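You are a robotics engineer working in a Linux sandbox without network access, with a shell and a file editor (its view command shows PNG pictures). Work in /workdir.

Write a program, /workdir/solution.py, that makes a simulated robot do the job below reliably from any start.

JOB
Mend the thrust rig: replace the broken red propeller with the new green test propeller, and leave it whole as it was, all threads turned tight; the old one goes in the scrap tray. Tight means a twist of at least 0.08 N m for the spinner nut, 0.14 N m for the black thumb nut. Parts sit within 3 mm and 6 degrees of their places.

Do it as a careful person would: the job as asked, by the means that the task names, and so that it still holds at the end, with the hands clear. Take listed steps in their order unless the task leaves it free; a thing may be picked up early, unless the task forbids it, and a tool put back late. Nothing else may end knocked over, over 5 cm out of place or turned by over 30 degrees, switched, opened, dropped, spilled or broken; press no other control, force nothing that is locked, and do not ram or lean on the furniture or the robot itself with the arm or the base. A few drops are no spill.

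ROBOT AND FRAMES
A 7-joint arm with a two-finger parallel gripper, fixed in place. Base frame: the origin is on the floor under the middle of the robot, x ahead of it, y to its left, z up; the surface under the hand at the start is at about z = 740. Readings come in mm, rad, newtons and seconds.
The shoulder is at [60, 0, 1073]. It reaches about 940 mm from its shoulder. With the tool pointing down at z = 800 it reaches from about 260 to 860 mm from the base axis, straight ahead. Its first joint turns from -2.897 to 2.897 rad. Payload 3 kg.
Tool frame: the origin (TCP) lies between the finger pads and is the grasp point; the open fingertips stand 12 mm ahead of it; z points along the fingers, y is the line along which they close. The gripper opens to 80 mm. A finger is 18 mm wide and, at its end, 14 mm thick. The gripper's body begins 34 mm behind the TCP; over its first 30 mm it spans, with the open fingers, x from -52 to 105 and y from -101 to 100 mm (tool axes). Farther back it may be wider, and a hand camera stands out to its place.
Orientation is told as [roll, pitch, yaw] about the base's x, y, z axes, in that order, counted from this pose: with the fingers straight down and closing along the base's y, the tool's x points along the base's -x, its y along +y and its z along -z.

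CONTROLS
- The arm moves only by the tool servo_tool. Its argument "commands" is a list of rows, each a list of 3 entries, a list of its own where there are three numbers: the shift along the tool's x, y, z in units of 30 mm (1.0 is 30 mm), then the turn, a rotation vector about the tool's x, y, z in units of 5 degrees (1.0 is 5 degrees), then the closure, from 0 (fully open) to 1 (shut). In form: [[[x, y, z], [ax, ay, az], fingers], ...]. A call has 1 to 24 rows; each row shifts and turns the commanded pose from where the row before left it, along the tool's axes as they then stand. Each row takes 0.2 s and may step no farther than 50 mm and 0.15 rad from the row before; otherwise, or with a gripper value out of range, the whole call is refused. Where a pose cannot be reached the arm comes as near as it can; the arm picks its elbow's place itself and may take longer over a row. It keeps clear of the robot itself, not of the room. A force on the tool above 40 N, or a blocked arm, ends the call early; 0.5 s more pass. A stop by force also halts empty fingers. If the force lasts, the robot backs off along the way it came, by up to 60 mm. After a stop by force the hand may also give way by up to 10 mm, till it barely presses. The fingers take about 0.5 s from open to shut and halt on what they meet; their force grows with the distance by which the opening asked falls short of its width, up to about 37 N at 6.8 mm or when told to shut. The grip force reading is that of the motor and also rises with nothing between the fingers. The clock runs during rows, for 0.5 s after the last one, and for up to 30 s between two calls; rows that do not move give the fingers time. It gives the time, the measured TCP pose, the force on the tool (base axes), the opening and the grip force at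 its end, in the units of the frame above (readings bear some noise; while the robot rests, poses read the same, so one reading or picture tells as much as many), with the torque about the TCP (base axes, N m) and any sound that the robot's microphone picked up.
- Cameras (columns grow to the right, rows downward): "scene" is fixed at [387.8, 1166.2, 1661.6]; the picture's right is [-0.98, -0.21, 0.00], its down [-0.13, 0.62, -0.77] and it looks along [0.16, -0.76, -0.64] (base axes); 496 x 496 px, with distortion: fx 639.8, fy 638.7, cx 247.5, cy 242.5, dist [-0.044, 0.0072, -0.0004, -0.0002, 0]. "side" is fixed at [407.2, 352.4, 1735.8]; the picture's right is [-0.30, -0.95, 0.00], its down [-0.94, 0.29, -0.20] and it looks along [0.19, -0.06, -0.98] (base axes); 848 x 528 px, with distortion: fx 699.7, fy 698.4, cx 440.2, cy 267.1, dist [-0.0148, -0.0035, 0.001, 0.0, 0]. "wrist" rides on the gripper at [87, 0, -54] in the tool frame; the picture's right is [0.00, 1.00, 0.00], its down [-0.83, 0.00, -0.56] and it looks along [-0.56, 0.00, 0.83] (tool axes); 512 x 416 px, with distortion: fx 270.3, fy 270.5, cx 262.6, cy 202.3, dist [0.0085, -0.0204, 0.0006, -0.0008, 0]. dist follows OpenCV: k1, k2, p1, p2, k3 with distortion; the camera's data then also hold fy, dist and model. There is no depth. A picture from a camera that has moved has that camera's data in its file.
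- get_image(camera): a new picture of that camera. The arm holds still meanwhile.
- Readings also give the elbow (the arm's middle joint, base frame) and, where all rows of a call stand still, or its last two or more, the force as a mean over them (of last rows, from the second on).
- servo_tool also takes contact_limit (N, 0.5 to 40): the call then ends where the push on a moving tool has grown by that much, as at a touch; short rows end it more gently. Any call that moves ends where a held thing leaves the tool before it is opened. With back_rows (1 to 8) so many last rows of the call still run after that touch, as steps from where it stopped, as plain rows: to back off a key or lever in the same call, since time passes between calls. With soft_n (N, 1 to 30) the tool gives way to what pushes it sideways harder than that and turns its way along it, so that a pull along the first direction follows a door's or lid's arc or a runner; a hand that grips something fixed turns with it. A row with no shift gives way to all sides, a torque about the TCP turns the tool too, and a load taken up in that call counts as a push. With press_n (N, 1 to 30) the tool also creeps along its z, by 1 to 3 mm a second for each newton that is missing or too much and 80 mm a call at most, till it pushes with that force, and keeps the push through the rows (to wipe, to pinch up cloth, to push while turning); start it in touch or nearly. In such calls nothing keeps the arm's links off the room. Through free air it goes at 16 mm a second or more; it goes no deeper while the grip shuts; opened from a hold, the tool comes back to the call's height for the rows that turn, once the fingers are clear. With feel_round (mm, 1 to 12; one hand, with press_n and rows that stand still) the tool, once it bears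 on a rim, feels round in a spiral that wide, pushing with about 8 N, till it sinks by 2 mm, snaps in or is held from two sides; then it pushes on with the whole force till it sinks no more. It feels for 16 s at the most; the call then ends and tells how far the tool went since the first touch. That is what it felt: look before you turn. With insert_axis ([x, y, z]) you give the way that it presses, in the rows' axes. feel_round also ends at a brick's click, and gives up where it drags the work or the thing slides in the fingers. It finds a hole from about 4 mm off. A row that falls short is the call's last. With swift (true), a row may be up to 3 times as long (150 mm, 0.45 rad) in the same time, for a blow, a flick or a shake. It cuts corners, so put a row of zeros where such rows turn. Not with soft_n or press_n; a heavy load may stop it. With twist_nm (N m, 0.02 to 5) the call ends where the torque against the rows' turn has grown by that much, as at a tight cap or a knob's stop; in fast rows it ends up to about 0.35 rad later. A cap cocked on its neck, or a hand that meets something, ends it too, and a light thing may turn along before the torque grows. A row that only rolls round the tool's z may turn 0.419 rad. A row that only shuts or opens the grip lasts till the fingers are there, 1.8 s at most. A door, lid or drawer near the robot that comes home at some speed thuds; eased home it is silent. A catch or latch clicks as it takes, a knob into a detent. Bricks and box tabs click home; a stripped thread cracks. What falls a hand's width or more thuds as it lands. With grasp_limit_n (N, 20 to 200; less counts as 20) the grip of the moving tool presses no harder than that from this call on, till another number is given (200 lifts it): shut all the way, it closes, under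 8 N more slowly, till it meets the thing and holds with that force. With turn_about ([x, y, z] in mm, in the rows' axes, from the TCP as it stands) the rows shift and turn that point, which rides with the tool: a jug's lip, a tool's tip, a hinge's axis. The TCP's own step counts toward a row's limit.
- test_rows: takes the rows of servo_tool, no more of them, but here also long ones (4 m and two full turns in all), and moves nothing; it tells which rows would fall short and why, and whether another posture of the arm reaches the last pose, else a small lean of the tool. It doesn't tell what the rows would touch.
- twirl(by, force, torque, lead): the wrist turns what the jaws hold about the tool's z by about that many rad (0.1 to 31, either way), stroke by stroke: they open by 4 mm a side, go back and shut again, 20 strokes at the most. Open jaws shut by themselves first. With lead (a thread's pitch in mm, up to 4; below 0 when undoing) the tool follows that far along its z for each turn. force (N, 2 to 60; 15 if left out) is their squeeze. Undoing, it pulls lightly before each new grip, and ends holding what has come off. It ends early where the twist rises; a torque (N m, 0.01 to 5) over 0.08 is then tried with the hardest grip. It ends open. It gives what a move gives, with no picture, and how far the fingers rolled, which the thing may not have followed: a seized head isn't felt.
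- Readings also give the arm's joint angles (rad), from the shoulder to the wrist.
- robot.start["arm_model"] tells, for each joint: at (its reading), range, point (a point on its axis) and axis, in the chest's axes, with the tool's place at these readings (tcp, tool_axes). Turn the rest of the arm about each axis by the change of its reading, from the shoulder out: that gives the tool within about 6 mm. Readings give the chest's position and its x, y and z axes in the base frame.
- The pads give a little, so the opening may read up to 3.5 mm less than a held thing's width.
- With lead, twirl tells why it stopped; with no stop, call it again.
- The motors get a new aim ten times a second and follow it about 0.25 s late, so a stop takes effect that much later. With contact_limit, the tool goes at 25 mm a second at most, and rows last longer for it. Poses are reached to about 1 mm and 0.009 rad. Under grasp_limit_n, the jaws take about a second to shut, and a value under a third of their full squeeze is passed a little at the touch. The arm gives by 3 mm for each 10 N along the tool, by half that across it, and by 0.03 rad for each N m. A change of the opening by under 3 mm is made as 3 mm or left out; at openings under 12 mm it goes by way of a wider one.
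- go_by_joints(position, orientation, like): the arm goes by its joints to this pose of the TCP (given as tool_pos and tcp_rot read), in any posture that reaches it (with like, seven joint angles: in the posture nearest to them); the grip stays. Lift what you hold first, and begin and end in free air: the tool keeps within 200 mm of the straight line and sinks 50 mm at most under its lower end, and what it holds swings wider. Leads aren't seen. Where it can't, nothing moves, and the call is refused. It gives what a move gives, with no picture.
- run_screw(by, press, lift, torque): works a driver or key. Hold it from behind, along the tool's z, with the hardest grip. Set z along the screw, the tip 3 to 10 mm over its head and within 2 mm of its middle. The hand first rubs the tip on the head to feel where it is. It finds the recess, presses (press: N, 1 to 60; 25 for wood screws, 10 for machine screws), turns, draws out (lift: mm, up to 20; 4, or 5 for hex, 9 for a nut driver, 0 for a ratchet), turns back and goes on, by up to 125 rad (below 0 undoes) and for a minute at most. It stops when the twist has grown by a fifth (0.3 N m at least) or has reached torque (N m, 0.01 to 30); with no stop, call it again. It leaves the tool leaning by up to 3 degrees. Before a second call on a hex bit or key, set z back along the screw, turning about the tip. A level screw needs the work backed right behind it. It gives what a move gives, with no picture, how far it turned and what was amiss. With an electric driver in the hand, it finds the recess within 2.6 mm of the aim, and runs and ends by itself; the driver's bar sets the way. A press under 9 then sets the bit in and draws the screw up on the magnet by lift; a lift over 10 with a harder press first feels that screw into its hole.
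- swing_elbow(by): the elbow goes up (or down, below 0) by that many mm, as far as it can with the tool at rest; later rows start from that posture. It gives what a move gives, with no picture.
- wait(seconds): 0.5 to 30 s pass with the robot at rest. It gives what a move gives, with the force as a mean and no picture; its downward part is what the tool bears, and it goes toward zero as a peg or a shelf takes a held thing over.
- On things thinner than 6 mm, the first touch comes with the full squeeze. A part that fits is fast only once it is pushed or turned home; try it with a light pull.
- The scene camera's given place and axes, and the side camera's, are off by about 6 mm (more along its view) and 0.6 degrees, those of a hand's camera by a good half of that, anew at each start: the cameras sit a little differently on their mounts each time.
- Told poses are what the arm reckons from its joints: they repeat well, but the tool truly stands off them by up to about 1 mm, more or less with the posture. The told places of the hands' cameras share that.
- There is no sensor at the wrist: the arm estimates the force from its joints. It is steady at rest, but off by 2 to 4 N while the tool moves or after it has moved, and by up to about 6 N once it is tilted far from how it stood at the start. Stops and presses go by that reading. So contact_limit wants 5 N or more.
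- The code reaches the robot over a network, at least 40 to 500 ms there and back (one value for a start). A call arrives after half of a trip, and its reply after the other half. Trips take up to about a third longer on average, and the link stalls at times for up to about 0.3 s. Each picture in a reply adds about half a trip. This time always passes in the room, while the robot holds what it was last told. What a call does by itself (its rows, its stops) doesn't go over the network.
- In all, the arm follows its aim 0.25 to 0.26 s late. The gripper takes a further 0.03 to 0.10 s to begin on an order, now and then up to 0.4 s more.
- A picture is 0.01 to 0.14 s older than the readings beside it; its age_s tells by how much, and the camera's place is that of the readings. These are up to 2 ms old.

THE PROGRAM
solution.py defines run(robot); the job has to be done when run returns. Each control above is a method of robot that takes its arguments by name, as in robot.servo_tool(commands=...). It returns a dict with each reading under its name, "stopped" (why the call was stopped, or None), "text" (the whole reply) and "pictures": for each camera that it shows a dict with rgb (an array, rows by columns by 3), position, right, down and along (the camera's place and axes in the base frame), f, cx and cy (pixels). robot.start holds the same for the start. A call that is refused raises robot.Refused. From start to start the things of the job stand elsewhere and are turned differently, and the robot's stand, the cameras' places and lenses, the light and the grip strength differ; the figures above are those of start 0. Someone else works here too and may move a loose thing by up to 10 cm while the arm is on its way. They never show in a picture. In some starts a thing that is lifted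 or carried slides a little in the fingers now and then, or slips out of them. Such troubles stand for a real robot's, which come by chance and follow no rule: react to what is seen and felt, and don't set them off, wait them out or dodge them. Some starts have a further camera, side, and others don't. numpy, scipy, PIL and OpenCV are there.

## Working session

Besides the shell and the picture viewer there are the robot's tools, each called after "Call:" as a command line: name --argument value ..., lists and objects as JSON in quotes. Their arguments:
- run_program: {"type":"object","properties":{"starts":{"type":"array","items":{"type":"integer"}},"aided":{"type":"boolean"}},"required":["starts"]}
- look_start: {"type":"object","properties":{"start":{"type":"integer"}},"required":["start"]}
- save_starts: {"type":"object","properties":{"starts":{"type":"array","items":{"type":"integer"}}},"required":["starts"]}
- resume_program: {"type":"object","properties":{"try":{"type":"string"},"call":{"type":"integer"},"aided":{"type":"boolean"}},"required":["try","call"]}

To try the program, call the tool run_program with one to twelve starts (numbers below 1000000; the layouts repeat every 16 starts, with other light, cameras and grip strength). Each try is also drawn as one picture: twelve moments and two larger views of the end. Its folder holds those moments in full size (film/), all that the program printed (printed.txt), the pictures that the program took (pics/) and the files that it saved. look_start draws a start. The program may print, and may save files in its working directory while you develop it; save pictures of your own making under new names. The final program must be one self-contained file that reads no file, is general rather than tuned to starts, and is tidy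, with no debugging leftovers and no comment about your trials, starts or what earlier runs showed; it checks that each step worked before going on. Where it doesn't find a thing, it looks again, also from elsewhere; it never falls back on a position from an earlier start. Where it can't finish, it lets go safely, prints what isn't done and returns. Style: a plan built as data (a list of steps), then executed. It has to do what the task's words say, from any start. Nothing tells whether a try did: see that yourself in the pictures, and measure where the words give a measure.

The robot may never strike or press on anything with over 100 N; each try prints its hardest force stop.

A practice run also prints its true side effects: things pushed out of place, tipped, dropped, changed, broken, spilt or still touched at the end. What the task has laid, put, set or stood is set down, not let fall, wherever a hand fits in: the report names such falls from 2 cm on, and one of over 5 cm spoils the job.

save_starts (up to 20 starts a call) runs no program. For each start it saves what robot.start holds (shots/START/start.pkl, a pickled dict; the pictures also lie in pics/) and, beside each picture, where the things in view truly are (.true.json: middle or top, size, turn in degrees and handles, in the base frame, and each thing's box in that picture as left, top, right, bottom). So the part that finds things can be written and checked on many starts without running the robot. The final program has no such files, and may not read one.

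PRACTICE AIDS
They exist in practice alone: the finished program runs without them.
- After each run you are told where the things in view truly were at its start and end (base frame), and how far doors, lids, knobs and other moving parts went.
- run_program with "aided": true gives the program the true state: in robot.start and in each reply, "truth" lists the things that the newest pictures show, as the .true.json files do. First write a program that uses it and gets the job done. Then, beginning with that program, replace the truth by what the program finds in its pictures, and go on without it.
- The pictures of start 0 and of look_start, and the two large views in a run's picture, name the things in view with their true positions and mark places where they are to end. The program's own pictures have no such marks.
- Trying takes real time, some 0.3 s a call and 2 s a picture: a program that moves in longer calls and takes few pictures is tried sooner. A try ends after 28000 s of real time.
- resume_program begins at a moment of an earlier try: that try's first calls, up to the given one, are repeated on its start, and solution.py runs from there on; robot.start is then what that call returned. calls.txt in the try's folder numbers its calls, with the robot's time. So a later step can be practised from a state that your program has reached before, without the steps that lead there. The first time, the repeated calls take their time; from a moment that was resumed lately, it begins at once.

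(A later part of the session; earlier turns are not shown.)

```bash
cd /workdir; cat src/b_see.py
```

```text
# ---------------------------------------------------------------- pictures

def camera_pose(picture):
    return np.array(picture['position'], float), np.array([picture[key] for key in ('right', 'down', 'along')], float).T


class View:
    """A picture with its camera. `mount` corrects the camera's told place, axes and focal length."""

    def __init__(self, picture, mount=None, tool=None):
        self.picture, self.tool = picture, tool
        self.rgb = np.asarray(picture['rgb'], np.float32)
        self.middle = np.array([picture['cx'], picture['cy']], float)
        self.dist = np.array(picture.get('dist', np.zeros(5)), float)
        self.correct(np.zeros(7) if mount is None else mount)
        self.last_row = self.rgb.shape[0] - 2
        if tool is not None:
            self.last_row = self.project(tool[0] + tool[1] @ [9.0, 0.0, TIP])[1] - 10

    def correct(self, mount):
        told = self.picture
        eye, axes = camera_pose(told)
        self.eye, self.axes = eye + axes @ mount[:3], axes @ turn(mount[3:6])
        self.focal = np.array([told['f'], told.get('fy', told['f'])]) * (1 + mount[6])
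        return self

    def project(self, points):
        seen = (np.asarray(points, float) - self.eye) @ self.axes
        x, y = (np.clip(seen[..., i] / np.maximum(seen[..., 2], 1e-3), -1.5, 1.5) for i in (0, 1))
        k1, k2, p1, p2, k3 = self.dist
        rr = x * x + y * y
        gain = 1 + rr * (k1 + rr * (k2 + rr * k3))
        bent = [x * gain + 2 * p1 * x * y + p2 * (rr + 2 * x * x),
                y * gain + 2 * p2 * x * y + p1 * (rr + 2 * y * y)]
        return np.stack(bent, -1) * self.focal + self.middle

    def sample(self, pixels):
        pixels = pixels.astype(np.float32)
        return cv2.remap(self.rgb, pixels[..., 0], pixels[..., 1], cv2.INTER_LINEAR)

    def shows(self, pixels, past_fingers=False):
        last = self.rgb.shape[0] - 2 if past_fingers else self.last_row
        x, y = pixels[..., 0], pixels[..., 1]
        return (x > 1) & (x < self.rgb.shape[1] - 2) & (y > 1) & (y < last)


class Chart:
    """A view redrawn from straight above, true to scale on the plane through `centre`."""

    def __init__(self, view, centre, half, step, past_fingers=False, tilt=NO_TILT):
        self.step, self.eye = step, view.eye
        ticks = np.arange(-half, half + step / 2, step)
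        self.points = centre + np.stack(np.meshgrid(ticks, ticks), -1) @ turn(tilt).T[:2]
        pixels = view.project(self.points)
        self.rgb = view.sample(pixels)
        self.known = view.shows(pixels, past_fingers)

    def offsets(self, reach):
        ticks = np.arange(-round(reach / self.step), round(reach / self.step) + 1) * self.step
        return np.meshgrid(ticks, ticks)

    def mean(self, values, kernel, least=0.5):
        """The mean of `values` under `kernel` at each place; 0 where too little of it is in view."""
        kernel = kernel.astype(np.float32) / kernel.sum()
        seen, total = (cv2.filter2D(layer.astype(np.float32), -1, kernel, borderType=cv2.BORDER_CONSTANT)
                       for layer in (self.known, values * self.known))
        return np.where(seen > least, total / np.maximum(seen, 1e-3), 0.0)

    def hidden_by(self, points, margin=5.0):
        """Where these points, and all within `margin` of them, show in a level chart."""
        corner, rays = self.points[0, 0], points[points[:, 2] < self.eye[2] - 10] - self.eye
        cells = np.round((self.eye + rays * (corner[2] - self.eye[2]) / rays[:, 2:] - corner) / self.step).astype(int)
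        cells = cells[((cells[:, :2] >= 0) & (cells[:, :2] < len(self.points))).all(1)]
        if not len(cells):
            return np.zeros_like(self.known)
        free = np.ones_like(self.known)
        free[cells[:, 1], cells[:, 0]] = False
        return ndimage.distance_transform_edt(free) * self.step < margin

    def peak(self, score):
        best = np.unravel_index(np.argmax(score), score.shape)
        top = ndimage.label(score >= 0.95 * score[best])[0]
        return self.points[top == top[best]].mean(0), float(score[best])

    def blobs(self, mask, bridge=0.0, skip=False):
        """The patches of `mask` as (points, share of bare wood round them, not counting `skip`)."""
        mask = mask & self.known
        reach = int(round(bridge / self.step))
        joined = ndimage.binary_dilation(mask, iterations=reach) if reach else mask
        labels, _ = ndimage.label(joined, np.ones((3, 3)))
        wood, rim, skip = wooden(self), int(np.ceil(12 / self.step)), np.broadcast_to(skip, mask.shape)
        found = []
        for number, box in enumerate(ndimage.find_objects(labels), 1):
            box = tuple(slice(max(part.start - rim, 0), part.stop + rim) for part in box)
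            own = labels[box] == number
            if (own & mask[box]).sum() * self.step ** 2 >= 18:
                away = ndimage.distance_transform_edt(~own) * self.step
                band = (away > 5) & (away <= 12) & ~skip[box]
                found.append((self.points[box][own & mask[box]], wood[box][band].sum() / max(band.sum(), 1)))
        return found


def channels(rgb):
    return rgb[..., 0], rgb[..., 1], rgb[..., 2]


def yellowness(rgb):
    r, g, b = channels(rgb)
    return (np.minimum(r, g) - b) / (np.maximum(r, g) + 20)


def greenness(rgb):
    r, g, b = channels(rgb)
    return (g - np.maximum(r, b)) / (g + 20)


def redness(rgb):
    r, g, b = channels(rgb)
    return (r - np.maximum(g, b) - 2.5 * np.abs(g - b)) / (r + 20)


def warmth(rgb):
    r, _, b = channels(rgb)
    return (r - b) / (r + 10)


def wood_tone(chart):
    """The warmth and the brightness of the bench top in this chart."""
    r, g, b = channels(chart.rgb)
    warm = warmth(chart.rgb)
    likely = chart.known & (warm > 0.2) & (warm < 0.6) & (g > b) & (r >= g) & (r > 50)
    if not likely.any():
        return 0.4, 150.0
    return float(np.median(warm[likely])), float(np.median(r[likely]))


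def wooden(chart):
    tone, _ = wood_tone(chart)
    r, g, b = channels(chart.rgb)
    warm, hue = warmth(chart.rgb), (g - b) / np.maximum(r - b, 1)
    return chart.known & (warm > 0.5 * tone) & (warm < tone + 0.22) & (hue > 0.25) & (hue < 1.0)


def greyish(chart):
    return (warmth(chart.rgb) < 0.5 * wood_tone(chart)[0]) & (greenness(chart.rgb) < 0.12)


@dataclass
class Sighting:
    place: np.ndarray
    yaw: float = 0.0
    score: float = 1.0
    length: float = 0.0
    width: float = 0.0
    tilt: np.ndarray = None
    eye: np.ndarray = None


def spread(points, score=1.0):
    """The middle, the long axis and the extent of a patch."""
    middle = points.mean(0)
    off = points[:, :2] - middle[:2]
    minor, major = np.linalg.eigh(off.T @ off)[1].T
    return Sighting(middle, direction(major), score, np.ptp(off @ major), np.ptp(off @ minor))


def find_guard(view, centre, half, tilt=NO_TILT):
    """The guard's rings on the plane of `centre`; the yaw is that of its bar."""
    chart = Chart(view, centre, half + 90, 2.0, past_fingers=True, tilt=tilt)
    ink = np.clip((yellowness(chart.rgb) - 0.22) / 0.23, 0, 1)
    radius = np.hypot(*chart.offsets(84))
    rings = [chart.mean(ink, (radius > low - 1) & (radius < high + 1), 0.7) for low, high in GUARD_RINGS]
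    gaps = ((radius > 50) & (radius < 60)) | ((radius > 76) & (radius < 84)) | ((radius > 26) & (radius < 34))
    place, score = chart.peak(np.minimum(*rings) - chart.mean(ink, gaps))
    if score < 0.3:
        return None
    off = (chart.points - place) @ turn(tilt)
    near = (np.abs(np.linalg.norm(off, axis=-1) - 43) < 19) & chart.known
    angles = np.radians(np.arange(0, 180, 2))
    bars = [ink[near][np.abs(off[near] @ heading(angle + np.pi / 2)) < BAR_HALF].sum() for angle in angles]
    return Sighting(place, float(angles[np.argmax(bars)]), score, tilt=tilt)


def find_tray(view, centre, half, rig):
    """A grey oblong of the tray's size with wood round it, not the rig's plate."""
    chart = Chart(view, centre, half + 120, 4.0)
    grey, wood = greyish(chart), wooden(chart)
    dark = chart.rgb.max(-1) < 0.28 * wood_tone(chart)[1]
    allowed = distances(chart.points, rig) > 140
    x, y = chart.offsets(124)
    best = None
    for yaw in np.radians(np.arange(0, 180, 4)):
        beyond = np.maximum(np.abs(x * np.cos(yaw) + y * np.sin(yaw)) - TRAY_SIZE[0] / 2,
                            np.abs(y * np.cos(yaw) - x * np.sin(yaw)) - TRAY_SIZE[1] / 2)
        inside = chart.mean(grey & ~dark, beyond < -20, 0.8) * chart.mean(grey, (beyond >= -20) & (beyond < 0), 0.8)
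        place, score = chart.peak(inside * chart.mean(wood, (beyond > 2) & (beyond < 22), 0.7) * allowed)
        if score > 0.45 and (best is None or score > best.score):
            best = Sighting(place, float(yaw), score)
    return best


def find_propeller(view, centre, half, colour, length, rig):
    """A long, thin patch of the propeller's colour; a green one must lie on wood or at the rig."""
    chart = Chart(view, centre, half + 70, max(half / 250, 0.7))
    for least in (0.15, 0.3, 0.45):
        found = [spread(points, wood) for points, wood in chart.blobs(colour(chart.rgb) > least, bridge=7)]
        found = [one for one in found if 0.75 < one.length / length < 1.3 and one.width < 30
                 and (one.score > 0.55 or colour is redness or apart(one.place, rig) < 140)]
        if found:
            return min(found, key=lambda one: abs(one.length / length - 1) - one.score)
    return None


def find_hole(view, centre, half=6.0):
    """The dark bore in the top of a hub or nut, on the plane of `centre`."""
    chart = Chart(view, centre, half + 7, 0.2, past_fingers=True)
    light = np.log(chart.rgb[..., 1] + 15)
    radius = np.hypot(*chart.offsets(5))
    rise = chart.mean(light, (radius > 3.0) & (radius < 4.6)) - chart.mean(light, (radius > 1.3) & (radius < 2.4))
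    rise[distances(chart.points, centre) > half] = 0
    place, score = chart.peak(rise)
    return Sighting(place, score=score) if score > 0.2 else None


def find_nuts(view, centre, half, black, solids):
    """Thumb nuts (black) or the spinner (shiny): small patches that are greyer than the wood round them."""
    chart = Chart(view, centre, half + 25, max(half / 300, 0.5))
    rgb = ndimage.gaussian_filter(chart.rgb, (0.6 / chart.step, 0.6 / chart.step, 0))
    hidden = chart.hidden_by(solids)
    wood = wooden(chart) & ~hidden & (rgb[..., 0] > 0.4 * wood_tone(chart)[1])
    near_wood = np.hypot(*chart.offsets(30)) < 30
    ground = np.stack([chart.mean(layer * wood, near_wood, 0.1) for layer in channels(rgb)], -1)
    ground /= np.maximum(chart.mean(wood, near_wood, 0.1), 0.05)[..., None]
    grey = 1 - warmth(rgb) / np.maximum(warmth(ground), 0.1)
    level = rgb[..., 1] / np.maximum(ground[..., 1], 10)
    mask = ~hidden & (rgb[..., 2] - rgb[..., 1] < 0.2 * rgb.max(-1) + 6) & (greenness(rgb) < 0.12)
    if black:
        mask &= ((grey > 0.45) & (level < 0.72)) | (level < 0.25)
        mask = ndimage.binary_opening(mask, np.hypot(*chart.offsets(3)) <= 3)
    else:
        mask &= (grey > 0.28) & (level > 0.66)
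    narrowest, widest, longest = (11, 27, 40) if black else (4, 22, 32)
    found = [(spread(points, wood), len(points) * chart.step ** 2) for points, wood in chart.blobs(mask, skip=hidden)]
    return [one for one, area in found if one.score > 0.6 and narrowest < one.width < widest and one.length < longest
            and area > 0.55 * one.width * one.length]


def find_changes(before, after, centre, ignored):
    """Where a nut may have come to lie between two pictures from one place, apart from the points `ignored`."""
    old, new = (Chart(view, centre, 380, 1.25) for view in (before, after))
    blades = np.max([colour(chart.rgb) for colour in (redness, greenness) for chart in (old, new)], 0) > 0.2
    known = old.known & new.known & ~new.hidden_by(ignored, 10) & ~ndimage.binary_dilation(blades, iterations=3)
    was, now = (np.log(ndimage.gaussian_filter(chart.rgb, (0.8, 0.8, 0)) + 20) for chart in (old, new))
    now -= np.median((now - was)[known], axis=0)
    low, high = ndimage.minimum_filter(was, (5, 5, 1)), ndimage.maximum_filter(was, (5, 5, 1))
    change = np.clip(np.maximum(low - now, now - high).max(-1), 0, 0.4) * known
    radius = np.hypot(*new.offsets(32))
    lone = new.mean(change, radius < 10) - 3 * new.mean(change, (radius > 20) & (radius < 32), 0.2)
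    found = []
    while len(found) < 3 and lone.max() > 0.07:
        place, score = new.peak(lone)
        found.append(Sighting(place, score=score, eye=after.eye))
        lone[distances(new.points, place) < 30] = 0
    return found


# ---------------------------------------------------------------- fitting the guard's outline

def guard_outline():
    """Points on the guard's upper edges and their outward normals, in its own frame."""
    points, normals = [], []
    for ring in GUARD_RINGS:
        angles = np.radians(np.arange(2, 360, 5))
        angles = angles[(np.abs(np.sin(angles)) * ring[0] > 13) & (np.abs(np.cos(angles)) * ring[0] > 6)]
        for radius, side in zip(ring, (-1, 1)):
            points += [heading(angle) * radius for angle in angles]
            normals += [heading(angle) * side for angle in angles]
    for sx, sy in ((1, 1), (1, -1), (-1, 1), (-1, -1)):
        for along in (26, 30, 34, 48, 52, 56, 60):
            points += [(sx * along, sy * BAR_HALF, 0), (sx * SPOKE_HALF, sy * along, 0)]
            normals += [(0, sy, 0), (sx, 0, 0)]
    return np.array(points, float) + UP * GUARD_THICK, np.array(normals, float)


def silhouette(view, place, axes, outline):
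    """Where the outline shows in the picture, and the picture's direction out of the guard there."""
    points, normals = outline[0] @ axes.T + place, outline[1] @ axes.T
    wall_shows = np.sum((view.eye - points) * normals, 1) > 0
    points = points - np.outer(wall_shows * (GUARD_THICK - 0.4), axes[:, 2])
    pixels = view.project(points)
    run = view.project(points + np.cross(axes[:, 2], normals)) - pixels
    out = run[:, ::-1] * [1, -1] / (np.linalg.norm(run, axis=1)[:, None] + 1e-9)
    return pixels, out * np.sign(np.sum(out * (view.project(points + normals) - pixels), 1))[:, None]


def yellow_edges(view, pixels, out, reach):
    """Along each direction, the place within `reach` pixels where yellow gives way to the background."""
    steps = np.arange(-reach - 3, reach + 3.01, 0.25)
    lines = pixels[:, None] + out[:, None] * steps[:, None]
    colours = view.sample(lines)
    ink, offsets, each = yellowness(colours), steps[12:-12], np.arange(len(pixels))
    fall = (ink[:, 8:-16] - ink[:, 16:-8]) * (ink[:, 4:-20] > 0.32) * (ink[:, 20:-4] < 0.35)
    best = np.argmax(fall * (1 - 0.3 * (offsets / reach) ** 2), 1)
    across = colours[each[:, None], best[:, None] + np.arange(2, 23)]
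    profile = np.einsum('ijk,ik->ij', across, across[:, 0] - across[:, -1])
    inner, outer = profile[:, :3].mean(1, keepdims=True), profile[:, -3:].mean(1, keepdims=True)
    covered = np.clip((profile - outer) / (inner - outer + 1e-6), 0, 1).sum(1)
    found = pixels + out * (offsets[best] + (covered - 10.5) / 4)[:, None]
    return found, (fall[each, best] > 0.1) & view.shows(lines, past_fingers=True).all(1)


def fit_guard(arrange, guess, spreads, reaches=(22, 14, 8, 4, 2, 2)):
    """Adjust the numbers `guess` till the outline lies on the yellow edges.

    arrange(numbers) gives (view, place, axes) for each picture. Returns the
    numbers and, for each picture, the share of the outline that matches.
    """
    outline, numbers = guard_outline(), np.array(guess, float)
    for reach in reaches:
        seen = []
        for view, place, axes in arrange(numbers):
            pixels, out = silhouette(view, place, axes, outline)
            seen.append((*yellow_edges(view, pixels, out, reach), out))

        def misses(trial):
            return [np.sum((found - silhouette(*scene, outline)[0]) * out, 1)[good]
                    for scene, (found, good, out) in zip(arrange(trial), seen)]

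        for _ in range(2):
            miss = np.concatenate(misses(numbers))
            slope = np.array([np.concatenate(misses(numbers + nudge)) - miss
                              for nudge in np.diag(spreads) * 1e-3]).T * 1e3
            weighed = slope.T / (1 + (6 * miss / reach) ** 2)
            numbers -= spreads * np.linalg.solve(weighed @ slope + np.eye(len(numbers)),
                                                 weighed @ miss + (numbers - guess) / spreads)
    return numbers, [np.sum(np.abs(miss) < 1) / len(outline[0]) for miss in misses(numbers)]


def calibrate(views, rough):
    """The hand camera's mount and the guard's place, from pictures of the guard all round."""
    def arrange(numbers):
        place = at_height(numbers, rough.place[2])
        return [(view.correct(numbers[3:]), place, spin(numbers[2])) for view in views]

    guess = np.r_[rough.place[:2], rough.yaw, np.zeros(7)]
    spreads = np.array([20, 20, 0.2, 4, 4, 4, 0.008, 0.008, 0.008, 0.003])
    numbers, shares = fit_guard(arrange, guess, spreads)
    return numbers[3:], Sighting(at_height(numbers, rough.place[2]), numbers[2], float(np.median(shares)))


def locate_guard(view, place, axes, give, rock):
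    """The guard's place and axes near the given ones: `give` mm along x, y, z and `rock` rad about them."""
    def arrange(numbers):
        return [(view, place + numbers[:3], turn(numbers[3:]) @ axes)]

    numbers, shares = fit_guard(arrange, np.zeros(6), np.r_[give, rock].astype(float))
    return (*arrange(numbers)[0][1:], shares[0])


def find_leaning_guard(view, centre, out):
    """The guard at any height over `centre`, level or on a slant that falls roughly along the bearing `out`."""
    tilts = [NO_TILT] + [np.cross(UP, heading(out + aside)) * slant
                         for slant in (0.2, 0.45, 0.7) for aside in (-0.9, 0, 0.9)]
    rough = [find_guard(view, centre + UP * height, 110, tilt) for height in range(3, 130, 18) for tilt in tilts]
    fits = [locate_guard(view, seen.place - UP * 3, turn(seen.tilt) @ spin(seen.yaw), [10, 10, 10], [0.2, 0.2, 0.2])
            for seen in sorted(filter(None, rough), key=lambda seen: -seen.score)[:4]]
    place, axes, share = max(fits, key=lambda fit: fit[2], default=(None, None, 0.0))
    if share < 0.18:
        return None
    yaw, tilt = yaw_and_tilt(axes @ HAND_DOWN, 0.0)
    return Sighting(place + UP * 3, yaw, share, tilt=tilt)
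```

```bash
cd /workdir; cat src/c_arm.py
```

```text
# ---------------------------------------------------------------- the arm

HAND_DOWN = np.diag([-1.0, 1.0, -1.0])
TWIST_RANGE = (-1.85, 3.45)        # the hand's yaw less the arm's bearing, as the wrist allows
STROKE = TWIST_RANGE[1] - TWIST_RANGE[0]


def orientation(yaw, tilt=NO_TILT):
    return turn(tilt) @ spin(yaw) @ HAND_DOWN


def yaw_and_tilt(axes, near):
    side = np.cross(-UP, axes[:, 2])
    tilt = side * np.arcsin(np.linalg.norm(side)) / max(np.linalg.norm(side), 1e-9)
    level = turn(-tilt) @ axes @ HAND_DOWN
    return float(nearest_angle(direction(level[:, 0]), near)), tilt


def pitched(yaw, pitch):
    """The tilt that keeps the jaws level; above 0, the fingers point ahead and the camera dips."""
    return np.cross(heading(yaw), UP) * pitch


def hover(tilt):
    """The height of the TCP at which the fingertips just clear a level surface."""
    angle = np.linalg.norm(tilt)
    return (TIP + 1.5) * np.cos(angle) + 9 * np.sin(angle)


def hand_gaps(points, place, yaw, tilt, opening):
    """How near each piece of the hand comes to the points, at this pose and on its way there along its own axis."""
    fingers = [(-wide, wide, *sorted((side * opening / 2, side * (opening / 2 + thick))), front)
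               for wide, thick, front in ((9.5, 14.5, TIP), (11, 27, -8)) for side in (1, -1)]
    x, y, z = ((points - place) @ orientation(yaw, tilt)).T
    return np.sqrt([np.min((x - x.clip(left, right)) ** 2 + (y - y.clip(low, high)) ** 2 + (z - front).clip(0) ** 2,
                           initial=1e4) for left, right, low, high, front in HAND + fingers])


class Arm:
    """Moves in the base frame. A pose is a place, a yaw and a small tilt (a rotation vector)."""

    def __init__(self, robot):
        self.robot, self.now = robot, robot.start
        joints = np.array(robot.start['arm_model']['point'], float)
        self.shoulder = np.array(robot.start['chest position'], float) + joints[1]
        self.span = np.linalg.norm(joints[3] - joints[1]) + np.linalg.norm(joints[5] - joints[3]) - 3
        self.closure = float(np.clip(1 - self.opening / 80, 0, 1))
        self.mount = np.zeros(7)
        eye, axes = camera_pose(robot.start['pictures']['wrist'])
        self.seen_by_camera = axes.T @ (self.place - eye), axes.T @ self.axes
        self.sync()

    @property
    def place(self):
        return np.array(self.now['tool_pos'], float)

    @property
    def axes(self):
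        return Rotation.from_euler('xyz', self.now['tcp_rot']).as_matrix() @ HAND_DOWN

    @property
    def opening(self):
        return self.now['opening']

    @property
    def empty(self):
        return self.opening < 1.5

    def measured(self):
        joints = self.now['joint angles']
        return (self.place, *yaw_and_tilt(self.axes, joints[0] + joints[2] - joints[6]))

    def sync(self):
        self.aim, self.yaw, self.tilt = self.measured()

    def call(self, control, **arguments):
        try:
            reply = getattr(self.robot, control)(**arguments)
        except self.robot.Refused as refusal:
            self.sync()
            raise Trouble(f'{control} was refused: {refusal}')
        if 'tool_pos' in reply:
            self.now = reply
        return reply

    def look(self, camera='wrist'):
        picture = self.call('get_image', camera=camera)['pictures'][camera]
        if camera != 'wrist':
            return View(picture)
        eye, axes = camera_pose(picture)
        return View(picture, self.mount, (eye + axes @ self.seen_by_camera[0], axes @ self.seen_by_camera[1]))

    def bearing(self, place):
        return direction(place - self.shoulder)

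    def can_turn(self, place, yaw):
        return TWIST_RANGE[0] <= yaw - self.bearing(place) <= TWIST_RANGE[1]

    def reaches(self, place, tilt):
        wrist = place + turn(tilt) @ (207 * UP - 88 * heading(self.bearing(place)))
        return np.linalg.norm(wrist - self.shoulder) <= self.span

    def lean(self, place):
        """The least outward tilt of the hand that brings `place` within reach."""
        for angle in np.radians(np.arange(0, 25, 0.25)):
            tilt = pitched(self.bearing(place), angle)
            if self.reaches(place, tilt):
                break
        return tilt

    def row(self, place, yaw, tilt):
        before = orientation(self.yaw, self.tilt)
        shift = before.T @ (place - self.aim)
        swing = Rotation.from_matrix(before.T @ orientation(yaw, tilt)).as_rotvec()
        self.aim, self.yaw, self.tilt = place, yaw, tilt
        return [(shift / 30).tolist(), (swing / np.radians(5)).tolist(), self.closure]

    def path(self, place, yaw=None, tilt=None, step=45.0, sweep=0.14):
        """Rows in a straight line; a long way is eased at both ends."""
        start = self.aim, self.yaw, self.tilt
        way = (place - self.aim, 0.0 if yaw is None else yaw - self.yaw, NO_TILT if tilt is None else tilt - self.tilt)
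        rows = max(np.linalg.norm(way[0]) / step, (abs(way[1]) + np.linalg.norm(way[2])) / sweep, 1)
        eased = step > 20 and rows > 1
        shares = np.linspace(0, 1, int(np.ceil(rows * 1.5 + 1 if eased else rows)) + 1)[1:]
        if eased:
            shares = shares ** 2 * (3 - 2 * shares)
        return [self.row(*(first + share * part for first, part in zip(start, way))) for share in shares]

    def back(self, by):
        """The place that far back along the hand's own axis."""
        return self.aim + turn(self.tilt) @ UP * by

    def roll(self, yaw, rise=0.0, sweep=0.41):
        """Rows that turn the hand about its own axis."""
        return self.path(self.back(rise), yaw, step=1.0, sweep=sweep)

    def rest(self, rows=1):
        return [[[0, 0, 0], [0, 0, 0], self.closure]] * rows

    def jaws(self, width):
        self.closure = float(np.clip(1 - width / 80, 0, 1))
        return self.rest()

    def send(self, rows, **options):
        """Run the rows; returns why they were stopped, if they were."""
        for first in range(0, len(rows), 24):
            stopped = self.call('servo_tool', commands=rows[first:first + 24], **options)['stopped']
            if stopped:
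                self.sync()
                return stopped
        return None

    def run(self, rows, **options):
        stopped = self.send(rows, **options)
        if stopped:
            raise Trouble(stopped)

    def creep(self, place, yaw=None, tilt=None, limit=12):
        """Go slowly where something could be in the way."""
        self.run(self.path(place, yaw, tilt, step=5.0) + self.rest(), contact_limit=limit)

    def square_elbow(self):
        """In free air: bring the elbow back over the line from the shoulder to the hand, if it has drifted aside.

        A hand that is rolled far round draws the elbow aside by itself, so the drift can only be told otherwise.
        """
        joints, aim = np.array(self.now['joint angles']), self.aim
        if abs(joints[2]) > 0.3 and abs(self.yaw - self.bearing(aim)) < 1:
            self.run(self.path(self.back(50)) + self.rest())
            joints[[0, 2, 4, 6]] = self.bearing(aim), 0, 0, self.bearing(aim) - self.yaw
            with suppress(Trouble):
                self.call('go_by_joints', position=self.now['tool_pos'], orientation=self.now['tcp_rot'],
                          like=joints.tolist())
            yaw, tilt = self.yaw, self.tilt
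            self.sync()
            self.run(self.path(aim, yaw, tilt) + self.rest())

    def settle(self, place, yaw, tilt, within=0.3, tries=4):
        """Close the last millimetre to a pose in free air.

        The arm ignores small steps and overshoots the way it came, so each try
        backs off and comes in again by the same way, aimed against the last miss.
        """
        back = UP * 2.6 + heading(self.bearing(place) + np.pi / 2) * 1.5
        for _ in range(tries):
            at, at_yaw, at_tilt = self.measured()
            miss = place - at
            if (np.linalg.norm(miss * [1, 1, 0.5]) < within and abs(yaw - at_yaw) < within / 40
                    and np.linalg.norm(tilt - at_tilt) < within / 30):
                return
            if np.linalg.norm(miss) > 4:
                raise Trouble('the hand does not get to its place')
            aim = self.aim + miss
            self.run(self.path(aim + back, self.yaw + yaw - at_yaw, self.tilt + tilt - at_tilt) + self.rest()
                     + self.path(aim) + self.rest())

    def close_in(self, place, yaw, tilt):
        self.sync()
        self.creep(place, yaw, tilt)
        self.settle(place, yaw, tilt)

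    def touch(self, floor, limit=5):
        """Go down till the hand bears on something; returns its height there, or None at `floor`."""
        for _ in range(6):
            reach = min(self.aim[2] - floor, 19.0)
            if reach < 0.2:
                return None
            self.send(self.path(self.aim - UP * reach, step=0.8), contact_limit=limit)
            height = self.place[2]
            self.send(self.path(self.aim - UP * 1.6) + self.rest())
            if height - self.place[2] < 0.7:
                height = self.place[2]
                self.send(self.path(self.aim + UP * 1.2))
                return height
        return None

    def grip(self, force):
        self.run(self.jaws(0) + self.rest(), grasp_limit_n=force)
        return self.opening
```

```bash
cd /workdir; sed -n 1,520p src/d_job.py
```

```text
# ---------------------------------------------------------------- the job

@dataclass
class Part:
    name: str
    shape: list                    # upright solids on its foot
    wide: float                    # between the jaws
    tall: float
    middle: float                  # height over its foot at which it shows in a picture
    grip: float                    # height of the TCP over its foot
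    seat: float                    # height of its foot on the rig
    reach: float                   # its radius, with the fingers round it
    along: float = 0.0             # its place along the guard's bar
    door: tuple = (-150, 0, 0)     # from its home to where it is carried on and off the rig, in the rig's axes
    margin: float = 16.0           # how much wider than it the jaws open
    tight: float = 0.0             # the twist asked for, N m
    lead_in: float = 0.0           # height over its seat at which it rests on the bare thread
    colour: object = None
    length: float = 0.0
    on_rig: bool = True
    fell: bool = False             # it has slipped from the fingers, and so may lie anyhow
    place: np.ndarray = None       # its foot, where last seen or put
    yaw: float = 0.0
    home: np.ndarray = None        # its foot on the rig
    spot: np.ndarray = None        # the place on the bench that is kept for it
    rise: float = 0.0              # how far a nut stands over its seat
    in_hand: np.ndarray = None     # its foot in the hand's frame
    lean: np.ndarray = None        # the hand's tilt, at yaw 0, with which it stands upright
    sag: float = 0.0               # how far it may hang below its foot in the hand

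    @property
    def at_home(self):
        """On the rig, or lying loose where it belongs."""
        return self.on_rig or apart(self.place, self.home) < 8


def rig_parts():
    nut = dict(grip=13.5, reach=26, lead_in=5.0)
    thumb = dict(nut, shape=[(0, 0, 0, 0, 10, 0, 12)], wide=20.0, tall=12.0, middle=8.0, tight=0.14,
                 seat=GUARD_SEAT + GUARD_THICK)
    guard = [(0, 0, 0, 0, 70, 0, GUARD_THICK), (0, 0, 83, 0, BAR_HALF, 0, GUARD_THICK), (0, 0, 8, 0, 9, 0, GUARD_TALL)]
    blades = dict(shape=[(0, 0, 55, 0, 9, 0, 10)], wide=HUB_WIDE, tall=HUB_TALL, middle=5.0, grip=13.7,
                  seat=HUB_SEAT, reach=65, margin=30)
    parts = [Part('near thumb nut', along=-POST_SPAN, door=(-46, -46, 0), **thumb),
             Part('far thumb nut', along=POST_SPAN, door=(-90, 0, 0), **thumb),
             Part('guard', guard, wide=17.5, tall=GUARD_TALL, middle=3.0, grip=19.0, seat=GUARD_SEAT, reach=92),
             Part('spinner nut', [(0, 0, 0, 0, 7.5, 0, 21)], wide=15.0, tall=21.0, middle=15.0, seat=75.8,
                  tight=0.08, **nut),
             Part('red propeller', colour=redness, length=104, **blades),
             Part('green propeller', colour=greenness, length=127, on_rig=False, **blades)]
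    return {part.name: part for part in parts}


class Job:
    CLEAR = 165.0                  # height of the TCP at which the hand clears the rig
    CONE = 0.45                    # half of a stroke that swings the leaning hand round a nut

    def __init__(self, robot):
        self.arm = Arm(robot)
        self.cameras = [name for name in ('side', 'scene') if name in robot.start['pictures']]
        self.parts = rig_parts()
        self.guard = self.parts['guard']
        self.nuts = [part for part in self.parts.values() if part.tight]
        self.bench = BENCH
        self.rig = self.tray = self.held = None
        self.away = None           # the bearing from the rig's front to its back
        self.blade_yaw = None      # how the old blades stood
        self.grid = self.bare = self.clutter = None
        self.before = None         # pictures of the rig, and the nuts as they lay in them
        self.vain_grips = []

    # ------------------------------------------------------------ getting about

    def level(self, place, height):
        return at_height(place, self.bench + height)

    def over(self, place, tilt):
        """Where a hand that backs out of `place` along its own axis is clear of the rig, however it is rolled."""
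        back, clear = turn(tilt) @ UP, self.CLEAR + 60 * max(np.linalg.norm(tilt) - 0.15, 0)
        return place + back * max(self.bench + clear - place[2], 0) / back[2]

    def rise(self):
        arm = self.arm
        over = self.over(arm.aim, arm.tilt)
        if arm.place[2] < over[2] - 3:
            arm.creep(over) if np.linalg.norm(arm.tilt) > 0.2 else arm.run(arm.path(over, step=25))

    def travel(self, place, yaw, tilt=None):
        """Out, across, and slowly in along the hand's axis to `place`."""
        arm = self.arm
        self.rise()
        arm.sync()
        if tilt is None:
            tilt = max(arm.lean(place), arm.lean(self.over(place, NO_TILT)), key=np.linalg.norm)
        over = self.over(place, tilt)
        rows = arm.roll(yaw) if abs(yaw - arm.yaw) > 1.5 and arm.can_turn(arm.aim, yaw) else []
        arm.run(rows + arm.path(over, yaw, tilt) + arm.rest())
        arm.square_elbow()
        if place[2] < over[2]:
            arm.creep(place)

    def solids(self, but):
        """Points all through the rig, the tray and the parts other than `but`."""
        things = [(FITTINGS, self.level(self.rig.place, 0), self.away),
                  (TRAY, self.level(self.tray.place, 0), self.tray.yaw)] if self.tray else []
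        things += [(part.shape, part.place, part.yaw) for part in self.parts.values() if part is not but]
        return np.concatenate([fill(*thing) for thing in things])

    def clear_height(self, solids, place, yaw, tilt):
        """The least height of the TCP at which the hand and the held part pass over all that is there."""
        part = self.held
        foot = orientation(yaw, tilt) @ part.in_hand
        solids = solids[distances(solids, place) < 220]
        on_wood = self.room(part, place) > part.reach + 6 and np.linalg.norm(tilt) < 0.2
        ground = np.max(solids[distances(solids, place + foot) < part.reach + 6, 2] - self.bench,
                        initial=3 if on_wood else CLUTTER)
        least, height = ground + 7 + 0.35 * part.tall + part.sag - foot[2], self.CLEAR
        while height > least:
            gap = hand_gaps(solids, self.level(place, height), yaw, tilt, part.wide).min()
            if gap < 9:
                break
            height -= gap - 7
        return max(height, least)

    def door(self, part):
        return part.home + spin(self.away) @ part.door

    def carry(self, place, yaw, tilt):
        """Take the held part to over `place`, no higher than things require, so that a fall would be short."""
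        arm, part, rows = self.arm, self.held, []
        solids = self.solids(part)
        arm.sync()
        while arm.aim[2] < self.bench + self.clear_height(solids, arm.aim, arm.yaw, arm.tilt) - 12:
            rows += arm.path(arm.back(14), step=20)
        by_door = (apart(arm.aim, part.home) < 20) != (apart(place, part.home) < 20)
        stops = np.array([arm.aim] + [self.door(part)] * by_door + [place])
        marks = np.cumsum([0] + [apart(*leg) + 0.01 for leg in zip(stops, stops[1:])])
        leans = spin(-arm.yaw) @ arm.tilt, spin(-yaw) @ tilt
        count = max(marks[-1] / 14, (abs(yaw - arm.yaw) + np.linalg.norm(leans[1] - leans[0])) / 0.13)
        way = []
        for share in np.linspace(0, 1, int(count) + 2):
            turned = arm.yaw + (yaw - arm.yaw) * share
            way.append((np.array([np.interp(share * marks[-1], marks, axis) for axis in stops.T]),
                        turned, spin(turned) @ (leans[0] + (leans[1] - leans[0]) * share)))
        heights = [self.clear_height(solids, *pose) for pose in way]
        for (point, *axes), height in zip(way[1:], np.maximum(heights[:-1], heights[1:])):
            if abs(self.bench + height - arm.aim[2]) > 4:
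                rows += arm.path(self.level(arm.aim, height), step=20)
            rows += arm.path(self.level(point, height), *axes, step=20)
        arm.run(rows + arm.rest())
        self.check_hold()

    def roomiest(self, part, choices):
        """Of the poses (place, yaw, tilt, cost) at a part, the one in reach where the hand is least hemmed in."""
        arm = self.arm
        choices = [(place, yaw, tilt, cost) for place, yaw, tilt, cost in choices if arm.can_turn(place, yaw)
                   and arm.reaches(place, tilt) and arm.reaches(self.over(place, tilt), tilt)
                   and apart(self.over(place, tilt), arm.shoulder) > 210]
        if not choices:
            raise Trouble(f'the {part.name} is out of reach')
        clouds = [points[distances(points, choices[0][0]) < 300] for points in (self.solids(part), self.clutter)]

        def hemmed_in(place, yaw, tilt, cost):
            known, other = (hand_gaps(points[points[:, 2] > place[2] - hover(tilt) + 1], place, yaw, tilt,
                                      part.wide + part.margin) for points in clouds)
            if known[:len(HAND)].min() < 1.5:
                return np.inf
            return cost + np.sum(400 * np.exp(-known / 2) + 60 * np.exp(-other / 2))

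        costs = [hemmed_in(*choice) for choice in choices]
        if min(costs) == np.inf:
            raise Trouble(f'there is no room for the hand at the {part.name}')
        return choices[np.argmin(costs)][:3]

    def yaws_along(self, place, yaw):
        """The hand's yaws along a line, each with a cost that favours the camera on the robot's side."""
        bearing = self.arm.bearing(place)
        choices = nearest_angle(yaw, bearing, np.pi) + np.pi * np.arange(-1, 2)
        return [(one, 2 * abs(one - bearing - 0.3)) for one in choices]

    # ------------------------------------------------------------ looking for things

    def look_at(self, place, height, yaw=None):
        """A picture from the hand, with `place` well in front of the fingers."""
        yaw = self.arm.bearing(place) if yaw is None else yaw
        self.travel(self.level(place - heading(yaw) * height / 7, height), yaw)
        return self.arm.look()

    def lookouts(self):
        """Pictures from high over the bench, beginning near the rig."""
        arm = self.arm
        first = arm.bearing(self.rig.place if self.rig else arm.place)
        for radius, aside in ((480, 0), (480, -0.55), (480, 0.55), (620, 0), (620, -0.5), (380, -1.1), (380, 1.1)):
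            self.travel(self.level(arm.shoulder + heading(first + aside) * radius, 310), first + aside)
            yield arm.look()

    def overviews(self):
        """Pictures of the rig from two fixed places before it."""
        self.rise()
        self.arm.run(self.arm.jaws(80))
        for before, height in ((90, 175), (170, 330)):
            self.travel(self.level(self.rig.place - heading(self.away) * before, height), self.away)
            yield self.arm.look()

    def confirm(self, find, height, hint):
        """Look at a likely place from close by, and follow up what shows near it."""
        for _ in range(3):
            if hint is None or apart(hint, self.arm.shoulder) > 880:
                break
            at_rig = self.away is not None and apart(hint, self.rig.place) < 150
            view = self.look_at(hint, 190 + max(height - 40, 0), self.away if at_rig else None)
            seen = find(view, self.level(hint, height), 130)
            if seen and apart(seen.place, hint) < 30:
                seen.eye = view.eye
                return seen
            hint = seen and seen.place
        return None

    def search(self, name, find, height, last=None):
        """Find a thing: where it was, else with the room's cameras, else from all over the bench."""
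        def hints():
            yield last
            middle = self.level(self.rig.place if self.rig else self.arm.place, height)
            for camera in self.cameras:
                yield find(self.arm.look(camera), middle, 600)
            for view in self.lookouts():
                yield find(view, self.level(self.arm.place + heading(self.arm.yaw) * 60, height), 350)

        for hint in filter(None, hints()):
            seen = self.confirm(find, height, hint.place)
            if seen:
                return seen
        raise Trouble(f'the {name} is not to be seen')

    def finder(self, part):
        if part is self.guard:
            return find_guard
        if part.colour:
            return lambda *where: find_propeller(*where, part.colour, part.length, self.rig.place)
        solids = self.solids(part)
        others = self.clutter[distances(self.clutter, self.rig.place) > 200]

        def find(view, centre, half):
            found = [one for one in find_nuts(view, centre, half, bool(part.along), solids)
                     if distances(others, one.place).min(initial=99) > 6 or apart(one.place, part.place) < 15]
            return min(found, key=lambda one: apart(one.place, part.place if half > 200 else centre), default=None)
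        return find

    def note_scene(self):
        """Keep pictures of the rig, by which a nut that falls can be told from all else."""
        self.before = list(self.overviews()), [fill(nut.shape, nut.place) for nut in self.nuts]

    def find_fallen(self, part):
        """Look for a part that may have come down on or near the rig."""
        plate, find = self.level(self.rig.place, PLATE_TOP + 4), self.finder(part)
        for old, view in zip(self.before[0], self.overviews()):
            if part is self.guard:
                seen = find_leaning_guard(view, self.level(plate - heading(self.away) * 70, 0), self.away + np.pi)
            elif part.colour:
                seen = find(view, plate, 160)
            else:
                seen = self.find_fallen_nut(part, old, view)
            if seen:
                seen.eye = view.eye if seen.eye is None else seen.eye
                return seen
        return None

    def find_fallen_nut(self, nut, old, view):
        """A change on bare wood has to look like the nut; on anything else it is taken on trust, for a while."""
        solids = self.solids(nut)
        ignored = self.before[1] + [fill(other.shape, other.place) for other in self.nuts if other is not nut]
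        for change in find_changes(old, view, self.level(self.rig.place, PLATE_TOP + 4), np.concatenate(ignored)):
            if distances(solids, change.place).min() > 20:
                seen = self.confirm(self.finder(nut), nut.middle, change.place)
                if seen:
                    return seen
            elif sum(apart(place, change.place) < 20 for place, _, _ in self.vain_grips) < 4:
                return change
        return None

    def seek(self, part):
        find, height = self.finder(part), part.place[2] - self.bench + part.middle
        seen = self.confirm(find, height, part.place)
        if part.fell and (not seen or apart(seen.place, self.rig.place) < 175):
            fallen = self.find_fallen(part)
            if fallen and (not seen or part is self.guard or apart(fallen.place, seen.place) > 15):
                seen = fallen
        seen = seen or self.search(part.name, find, height)
        part.place, part.yaw = at_height(seen.place, part.place[2]), seen.yaw
        return seen

    def come_close(self, part, seen, yaw, over):
        """Stand `over` the bench above a loose part, and see that it is still there."""
        again = self.finder(part)(self.look_at(seen.place, over, yaw), seen.place, 40)
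        if again is None or apart(again.place, seen.place) > 7:
            raise Trouble(f'the {part.name} is not where it was seen')
        return again

    # ------------------------------------------------------------ holding and letting go

    def shut_on(self, part, force=FIRM):
        if abs(self.arm.grip(force) - part.wide) > 3.5:
            raise Trouble(f'the jaws did not get the {part.name}')

    def check_hold(self):
        part = self.held
        if part and self.arm.empty:
            self.note_left(part, fell=True)
            raise Trouble(f'the {part.name} slipped from the fingers')

    def note_left(self, part, fell=False):
        arm = self.arm
        part.place, part.yaw = self.level(arm.place + arm.axes @ part.in_hand, 0), arm.yaw
        part.fell, self.held = part.fell or fell, None

    def lift(self, part, foot, by, sag=0.0):
        """Draw a gripped part straight up, off whatever its foot stands on."""
        arm = self.arm
        _, yaw, tilt = arm.measured()
        part.in_hand, part.lean, part.sag = arm.axes.T @ (foot - arm.place) * [1, 0, 1], spin(-yaw) @ tilt, sag
        if arm.send(arm.path(arm.aim + UP * by, step=2.0), contact_limit=11 if part.tight else 18) and not arm.empty:
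            part.on_rig = part.at_home and not sag
            raise Trouble(f'the {part.name} sticks')
        self.held, part.on_rig = part, False
        self.check_hold()

    def let_go(self, part):
        arm = self.arm
        arm.run(arm.jaws(max(arm.opening, part.wide) + 14) + arm.rest())
        self.held = None
        arm.sync()
        arm.creep(arm.back(part.tall + 14))

    def lower_onto(self, part, place, yaws):
        """Bring the held part, upright and at the best of the (yaw, cost), down till it stands at `place`."""
        arm, choices = self.arm, []
        for yaw, cost in yaws:
            tilt = spin(yaw) @ part.lean
            pose = place - orientation(yaw, tilt) @ part.in_hand
            choices.append((pose, yaw, max(tilt, arm.lean(pose), key=np.linalg.norm), cost))
        pose, yaw, tilt = self.roomiest(part, choices)
        self.carry(pose, yaw, tilt)
        if arm.aim[2] > pose[2] + 18 + part.sag:
            arm.creep(pose + UP * (14 + part.sag))
        height = arm.touch(place[2] + TIP - 3)
        self.check_hold()
        if height is None or height > pose[2] + 4 + 0.35 * part.tall + part.sag:
            self.bare &= distances(self.grid, place) > 20
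            raise Trouble(f'the {part.name} did not come to stand')

    def set_aside(self, part):
        """Stand the held part on its spot, or on another if something has come to lie there."""
        if part.spot is None or self.room(part, part.spot) < part.reach + 4:
            part.spot = self.free_spot(part)
        self.lower_onto(part, part.spot, [(self.arm.yaw + more, 3 * abs(more)) for more in np.arange(-16, 17) * 0.2])
        self.note_left(part)
        self.let_go(part)

    def recover(self):
        """After a trouble: keep what is safely held, leave all else, and get clear."""
        arm = self.arm
        arm.sync()
        if self.held and arm.empty:
            self.note_left(self.held, fell=True)
        if self.held:
            arm.send(arm.path(arm.back(20), step=5.0), contact_limit=20)
        else:
            arm.send(arm.jaws(min(max(arm.opening + 8, 30), 80)) + arm.rest())
            arm.send(arm.path(self.over(arm.aim, arm.tilt), step=5.0), contact_limit=20)

    def stand_down(self):
        """Put down whatever is held, on a free spot or else right below, and take the hand up."""
        for last_resort in (False, False, True):
            try:
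                self.recover()
                if self.held and last_resort:
                    self.arm.send(self.arm.path(self.level(self.arm.aim, TIP), step=5.0), contact_limit=6)
                    self.let_go(self.held)
                elif self.held:
                    self.set_aside(self.held)
                return self.rise()
            except Exception as trouble:
                print(f'standing down: {trouble}')

    # ------------------------------------------------------------ the rig and the bench

    def find_rig(self):
        self.arm.run(self.arm.jaws(80))
        self.rig = self.search('rig', find_guard, GUARD_SEAT + 3)

    def measure_rig(self):
        """Feel the guard's height, then find its place and the camera's mount from four sides."""
        arm, rough = self.arm, self.rig
        bearing = arm.bearing(rough.place)
        views = [self.look_at(rough.place - heading(bearing) * 60, 260)]
        for quarter in range(4):
            self.travel(self.level(rough.place, 175), bearing - 1.5 + quarter * np.pi / 2)
            views.append(arm.look())
        rough.place = self.level(rough.place, GUARD_SEAT)
        rough = calibrate(views, rough)[1]
        if rough.score < 0.35:
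            self.rig = None
            self.find_rig()
            raise Trouble('the guard does not show clearly')
        yaw = nearest_angle(rough.yaw + np.pi / 2, bearing + 0.8, np.pi)
        self.bench = self.feel_top(rough.place + UP * GUARD_TALL, yaw) - GUARD_SEAT - GUARD_TALL
        arm.run(arm.jaws(80))
        rough.place = self.level(rough.place, GUARD_SEAT)
        arm.mount, self.rig = calibrate(views, rough)
        self.rig.yaw = nearest_angle(self.rig.yaw, bearing, np.pi)
        self.away = nearest_angle(self.rig.yaw + np.pi / 2, bearing, np.pi)
        for part in self.parts.values():
            part.home = self.level(self.rig.place + heading(self.rig.yaw) * part.along, part.seat)
            part.place, part.yaw = part.home, self.rig.yaw

    def feel_top(self, top, yaw):
        """The height of a flat top near `top`, felt with the shut fingers."""
        arm = self.arm
        arm.run(arm.jaws(0))
        self.travel(top + UP * (TIP + 9), yaw)
        height = arm.touch(top[2] + TIP - 8)
        tilt = np.linalg.norm(arm.tilt)
        self.rise()
        if height is None:
            raise Trouble('the fingers felt nothing where they should')
        return height - TIP - (9 * tilt if tilt > 0.02 else 0)

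    def survey_bench(self):
        """Find the spare parts, chart the bare wood before the rig and keep a spot on it for each part."""
        rig, green = self.rig, self.parts['green propeller']
        self.bare = seen = False
        for along in (100, -180):
            view = self.look_at(rig.place + heading(rig.yaw) * along - heading(self.away) * 240, 320, self.away)
            wood, known = self.chart_wood(view)
            self.bare, seen = self.bare | wood, seen | known
        behind = (self.grid - rig.place) @ heading(self.away)
        taken = ndimage.binary_opening(seen & ~self.bare) & (distances(self.grid, rig.place) > 135)
        taken[1::2], taken[:, 1::2] = False, False
        self.clutter = np.concatenate([self.grid[taken & ((height <= CLUTTER) | (behind > 130))] + UP * height
                                       for height in (12, 25, CLUTTER, 70, 110)])
        spare = self.search(green.name, self.finder(green), PEG_SEAT + green.middle)
        green.place, green.yaw = self.level(spare.place, PEG_SEAT), spare.yaw
        self.bare &= (behind < 0) & (distances(self.grid, green.place) > 50)
        self.seek_tray()
        for part in sorted(self.parts.values(), key=lambda one: -one.reach):
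            if not part.colour:
                part.spot = self.free_spot(part)

    def seek_tray(self):
        self.tray = self.search('scrap tray', lambda *where: find_tray(*where, self.rig.place), TRAY_RIM - 8, self.tray)
        return self.tray

    def chart_wood(self, view):
        """Which cells of the bench's grid show bare wood, and which show at all."""
        chart = Chart(view, self.level(self.rig.place, 0), 520, 4.0)
        self.grid = chart.points
        wood = ndimage.binary_closing(wooden(chart) & (chart.rgb[..., 0] > 0.45 * wood_tone(chart)[1]))
        return wood, ndimage.binary_erosion(chart.known, iterations=2)

    def check_spot(self, part):
        """Take whatever has come to lie near the part's spot off the chart of bare wood."""
        wood, known = self.chart_wood(self.look_at(part.spot, 220))
        for other in self.parts.values():
            if not other.on_rig:
                known &= distances(self.grid, other.place) > other.reach
        self.bare &= wood | ~known | (distances(self.grid, part.spot) > part.reach + 30)

    def room(self, part, place):
        """How far the bare wood reaches round `place`, up to the other loose parts."""
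        gaps = [apart(place, other.place) - other.reach + 10 for other in self.parts.values()
                if other is not part and not other.on_rig]
        return min([distances(self.grid[~self.bare], place).min()] + gaps)

    def free_spot(self, part):
        """Bare wood in easy reach, clear of the rig, of the edges and of the other parts and their spots."""
        spare = ndimage.distance_transform_edt(self.bare) * 4.0 - part.reach
        for other in self.parts.values():
            taken = other.spot if other.on_rig else other.place
            if other is not part and taken is not None:
                spare = np.minimum(spare, distances(self.grid, taken) - other.reach - part.reach)
        reach, away = distances(self.grid, self.arm.shoulder), distances(self.grid, self.rig.place)
        worth = np.minimum(spare, 40) + 3 * np.minimum(spare - 12, 0) - 0.1 * away
        worth[(reach < 370) | (reach > 730) | (away < (190 if part is self.guard else 215)) | (spare < 0)] = -np.inf
        if not np.isfinite(worth.max()):
            raise Trouble(f'there is no room for the {part.name}')
        return self.grid[np.unravel_index(np.argmax(worth), worth.shape)]

    # ------------------------------------------------------------ picking parts up

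    def hold(self, part):
        """Have the part in hand, wherever it lies by now."""
        if self.held is part:
            self.check_hold()
        elif part is self.guard:
            self.pick_guard()
        elif part.tight and part.at_home:
            self.unscrew(part)
        elif part.at_home or part.colour is greenness:
            self.pick_propeller(part)
        else:
            self.grab(part, self.seek(part))

    def miss(self, part, what):
        """A loose part that is not where it belongs after all has to be sought."""
        if not part.on_rig and part.at_home:
            part.place = self.level(self.door(part), 0)
        return Trouble(f'the {part.name} {what}')

    def grab(self, part, seen, grips=None):
        """Take a nut or a propeller that lies anyhow, by the roomiest of the grips (yaw, pitch, cost)."""
        arm, solids = self.arm, self.solids(part)
        bearing = arm.bearing(seen.place)
        if grips is None:
            yaws = ([(seen.yaw + half * np.pi + askew, 25 * abs(askew)) for half in range(-2, 4)
                     for askew in (0, -0.35, 0.35, -0.7, 0.7)] if part.colour else
                    [(bearing + more, 0) for more in np.arange(*TWIST_RANGE, 0.2)])
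            grips = [(yaw, pitch, cost + 20 * abs(pitch) + abs(yaw - bearing))
                     for yaw, cost in yaws for pitch in (*PITCH_RANGE, -0.5, -0.3, -0.15, 0, 0.15, 0.35)]

        def ground(place):
```

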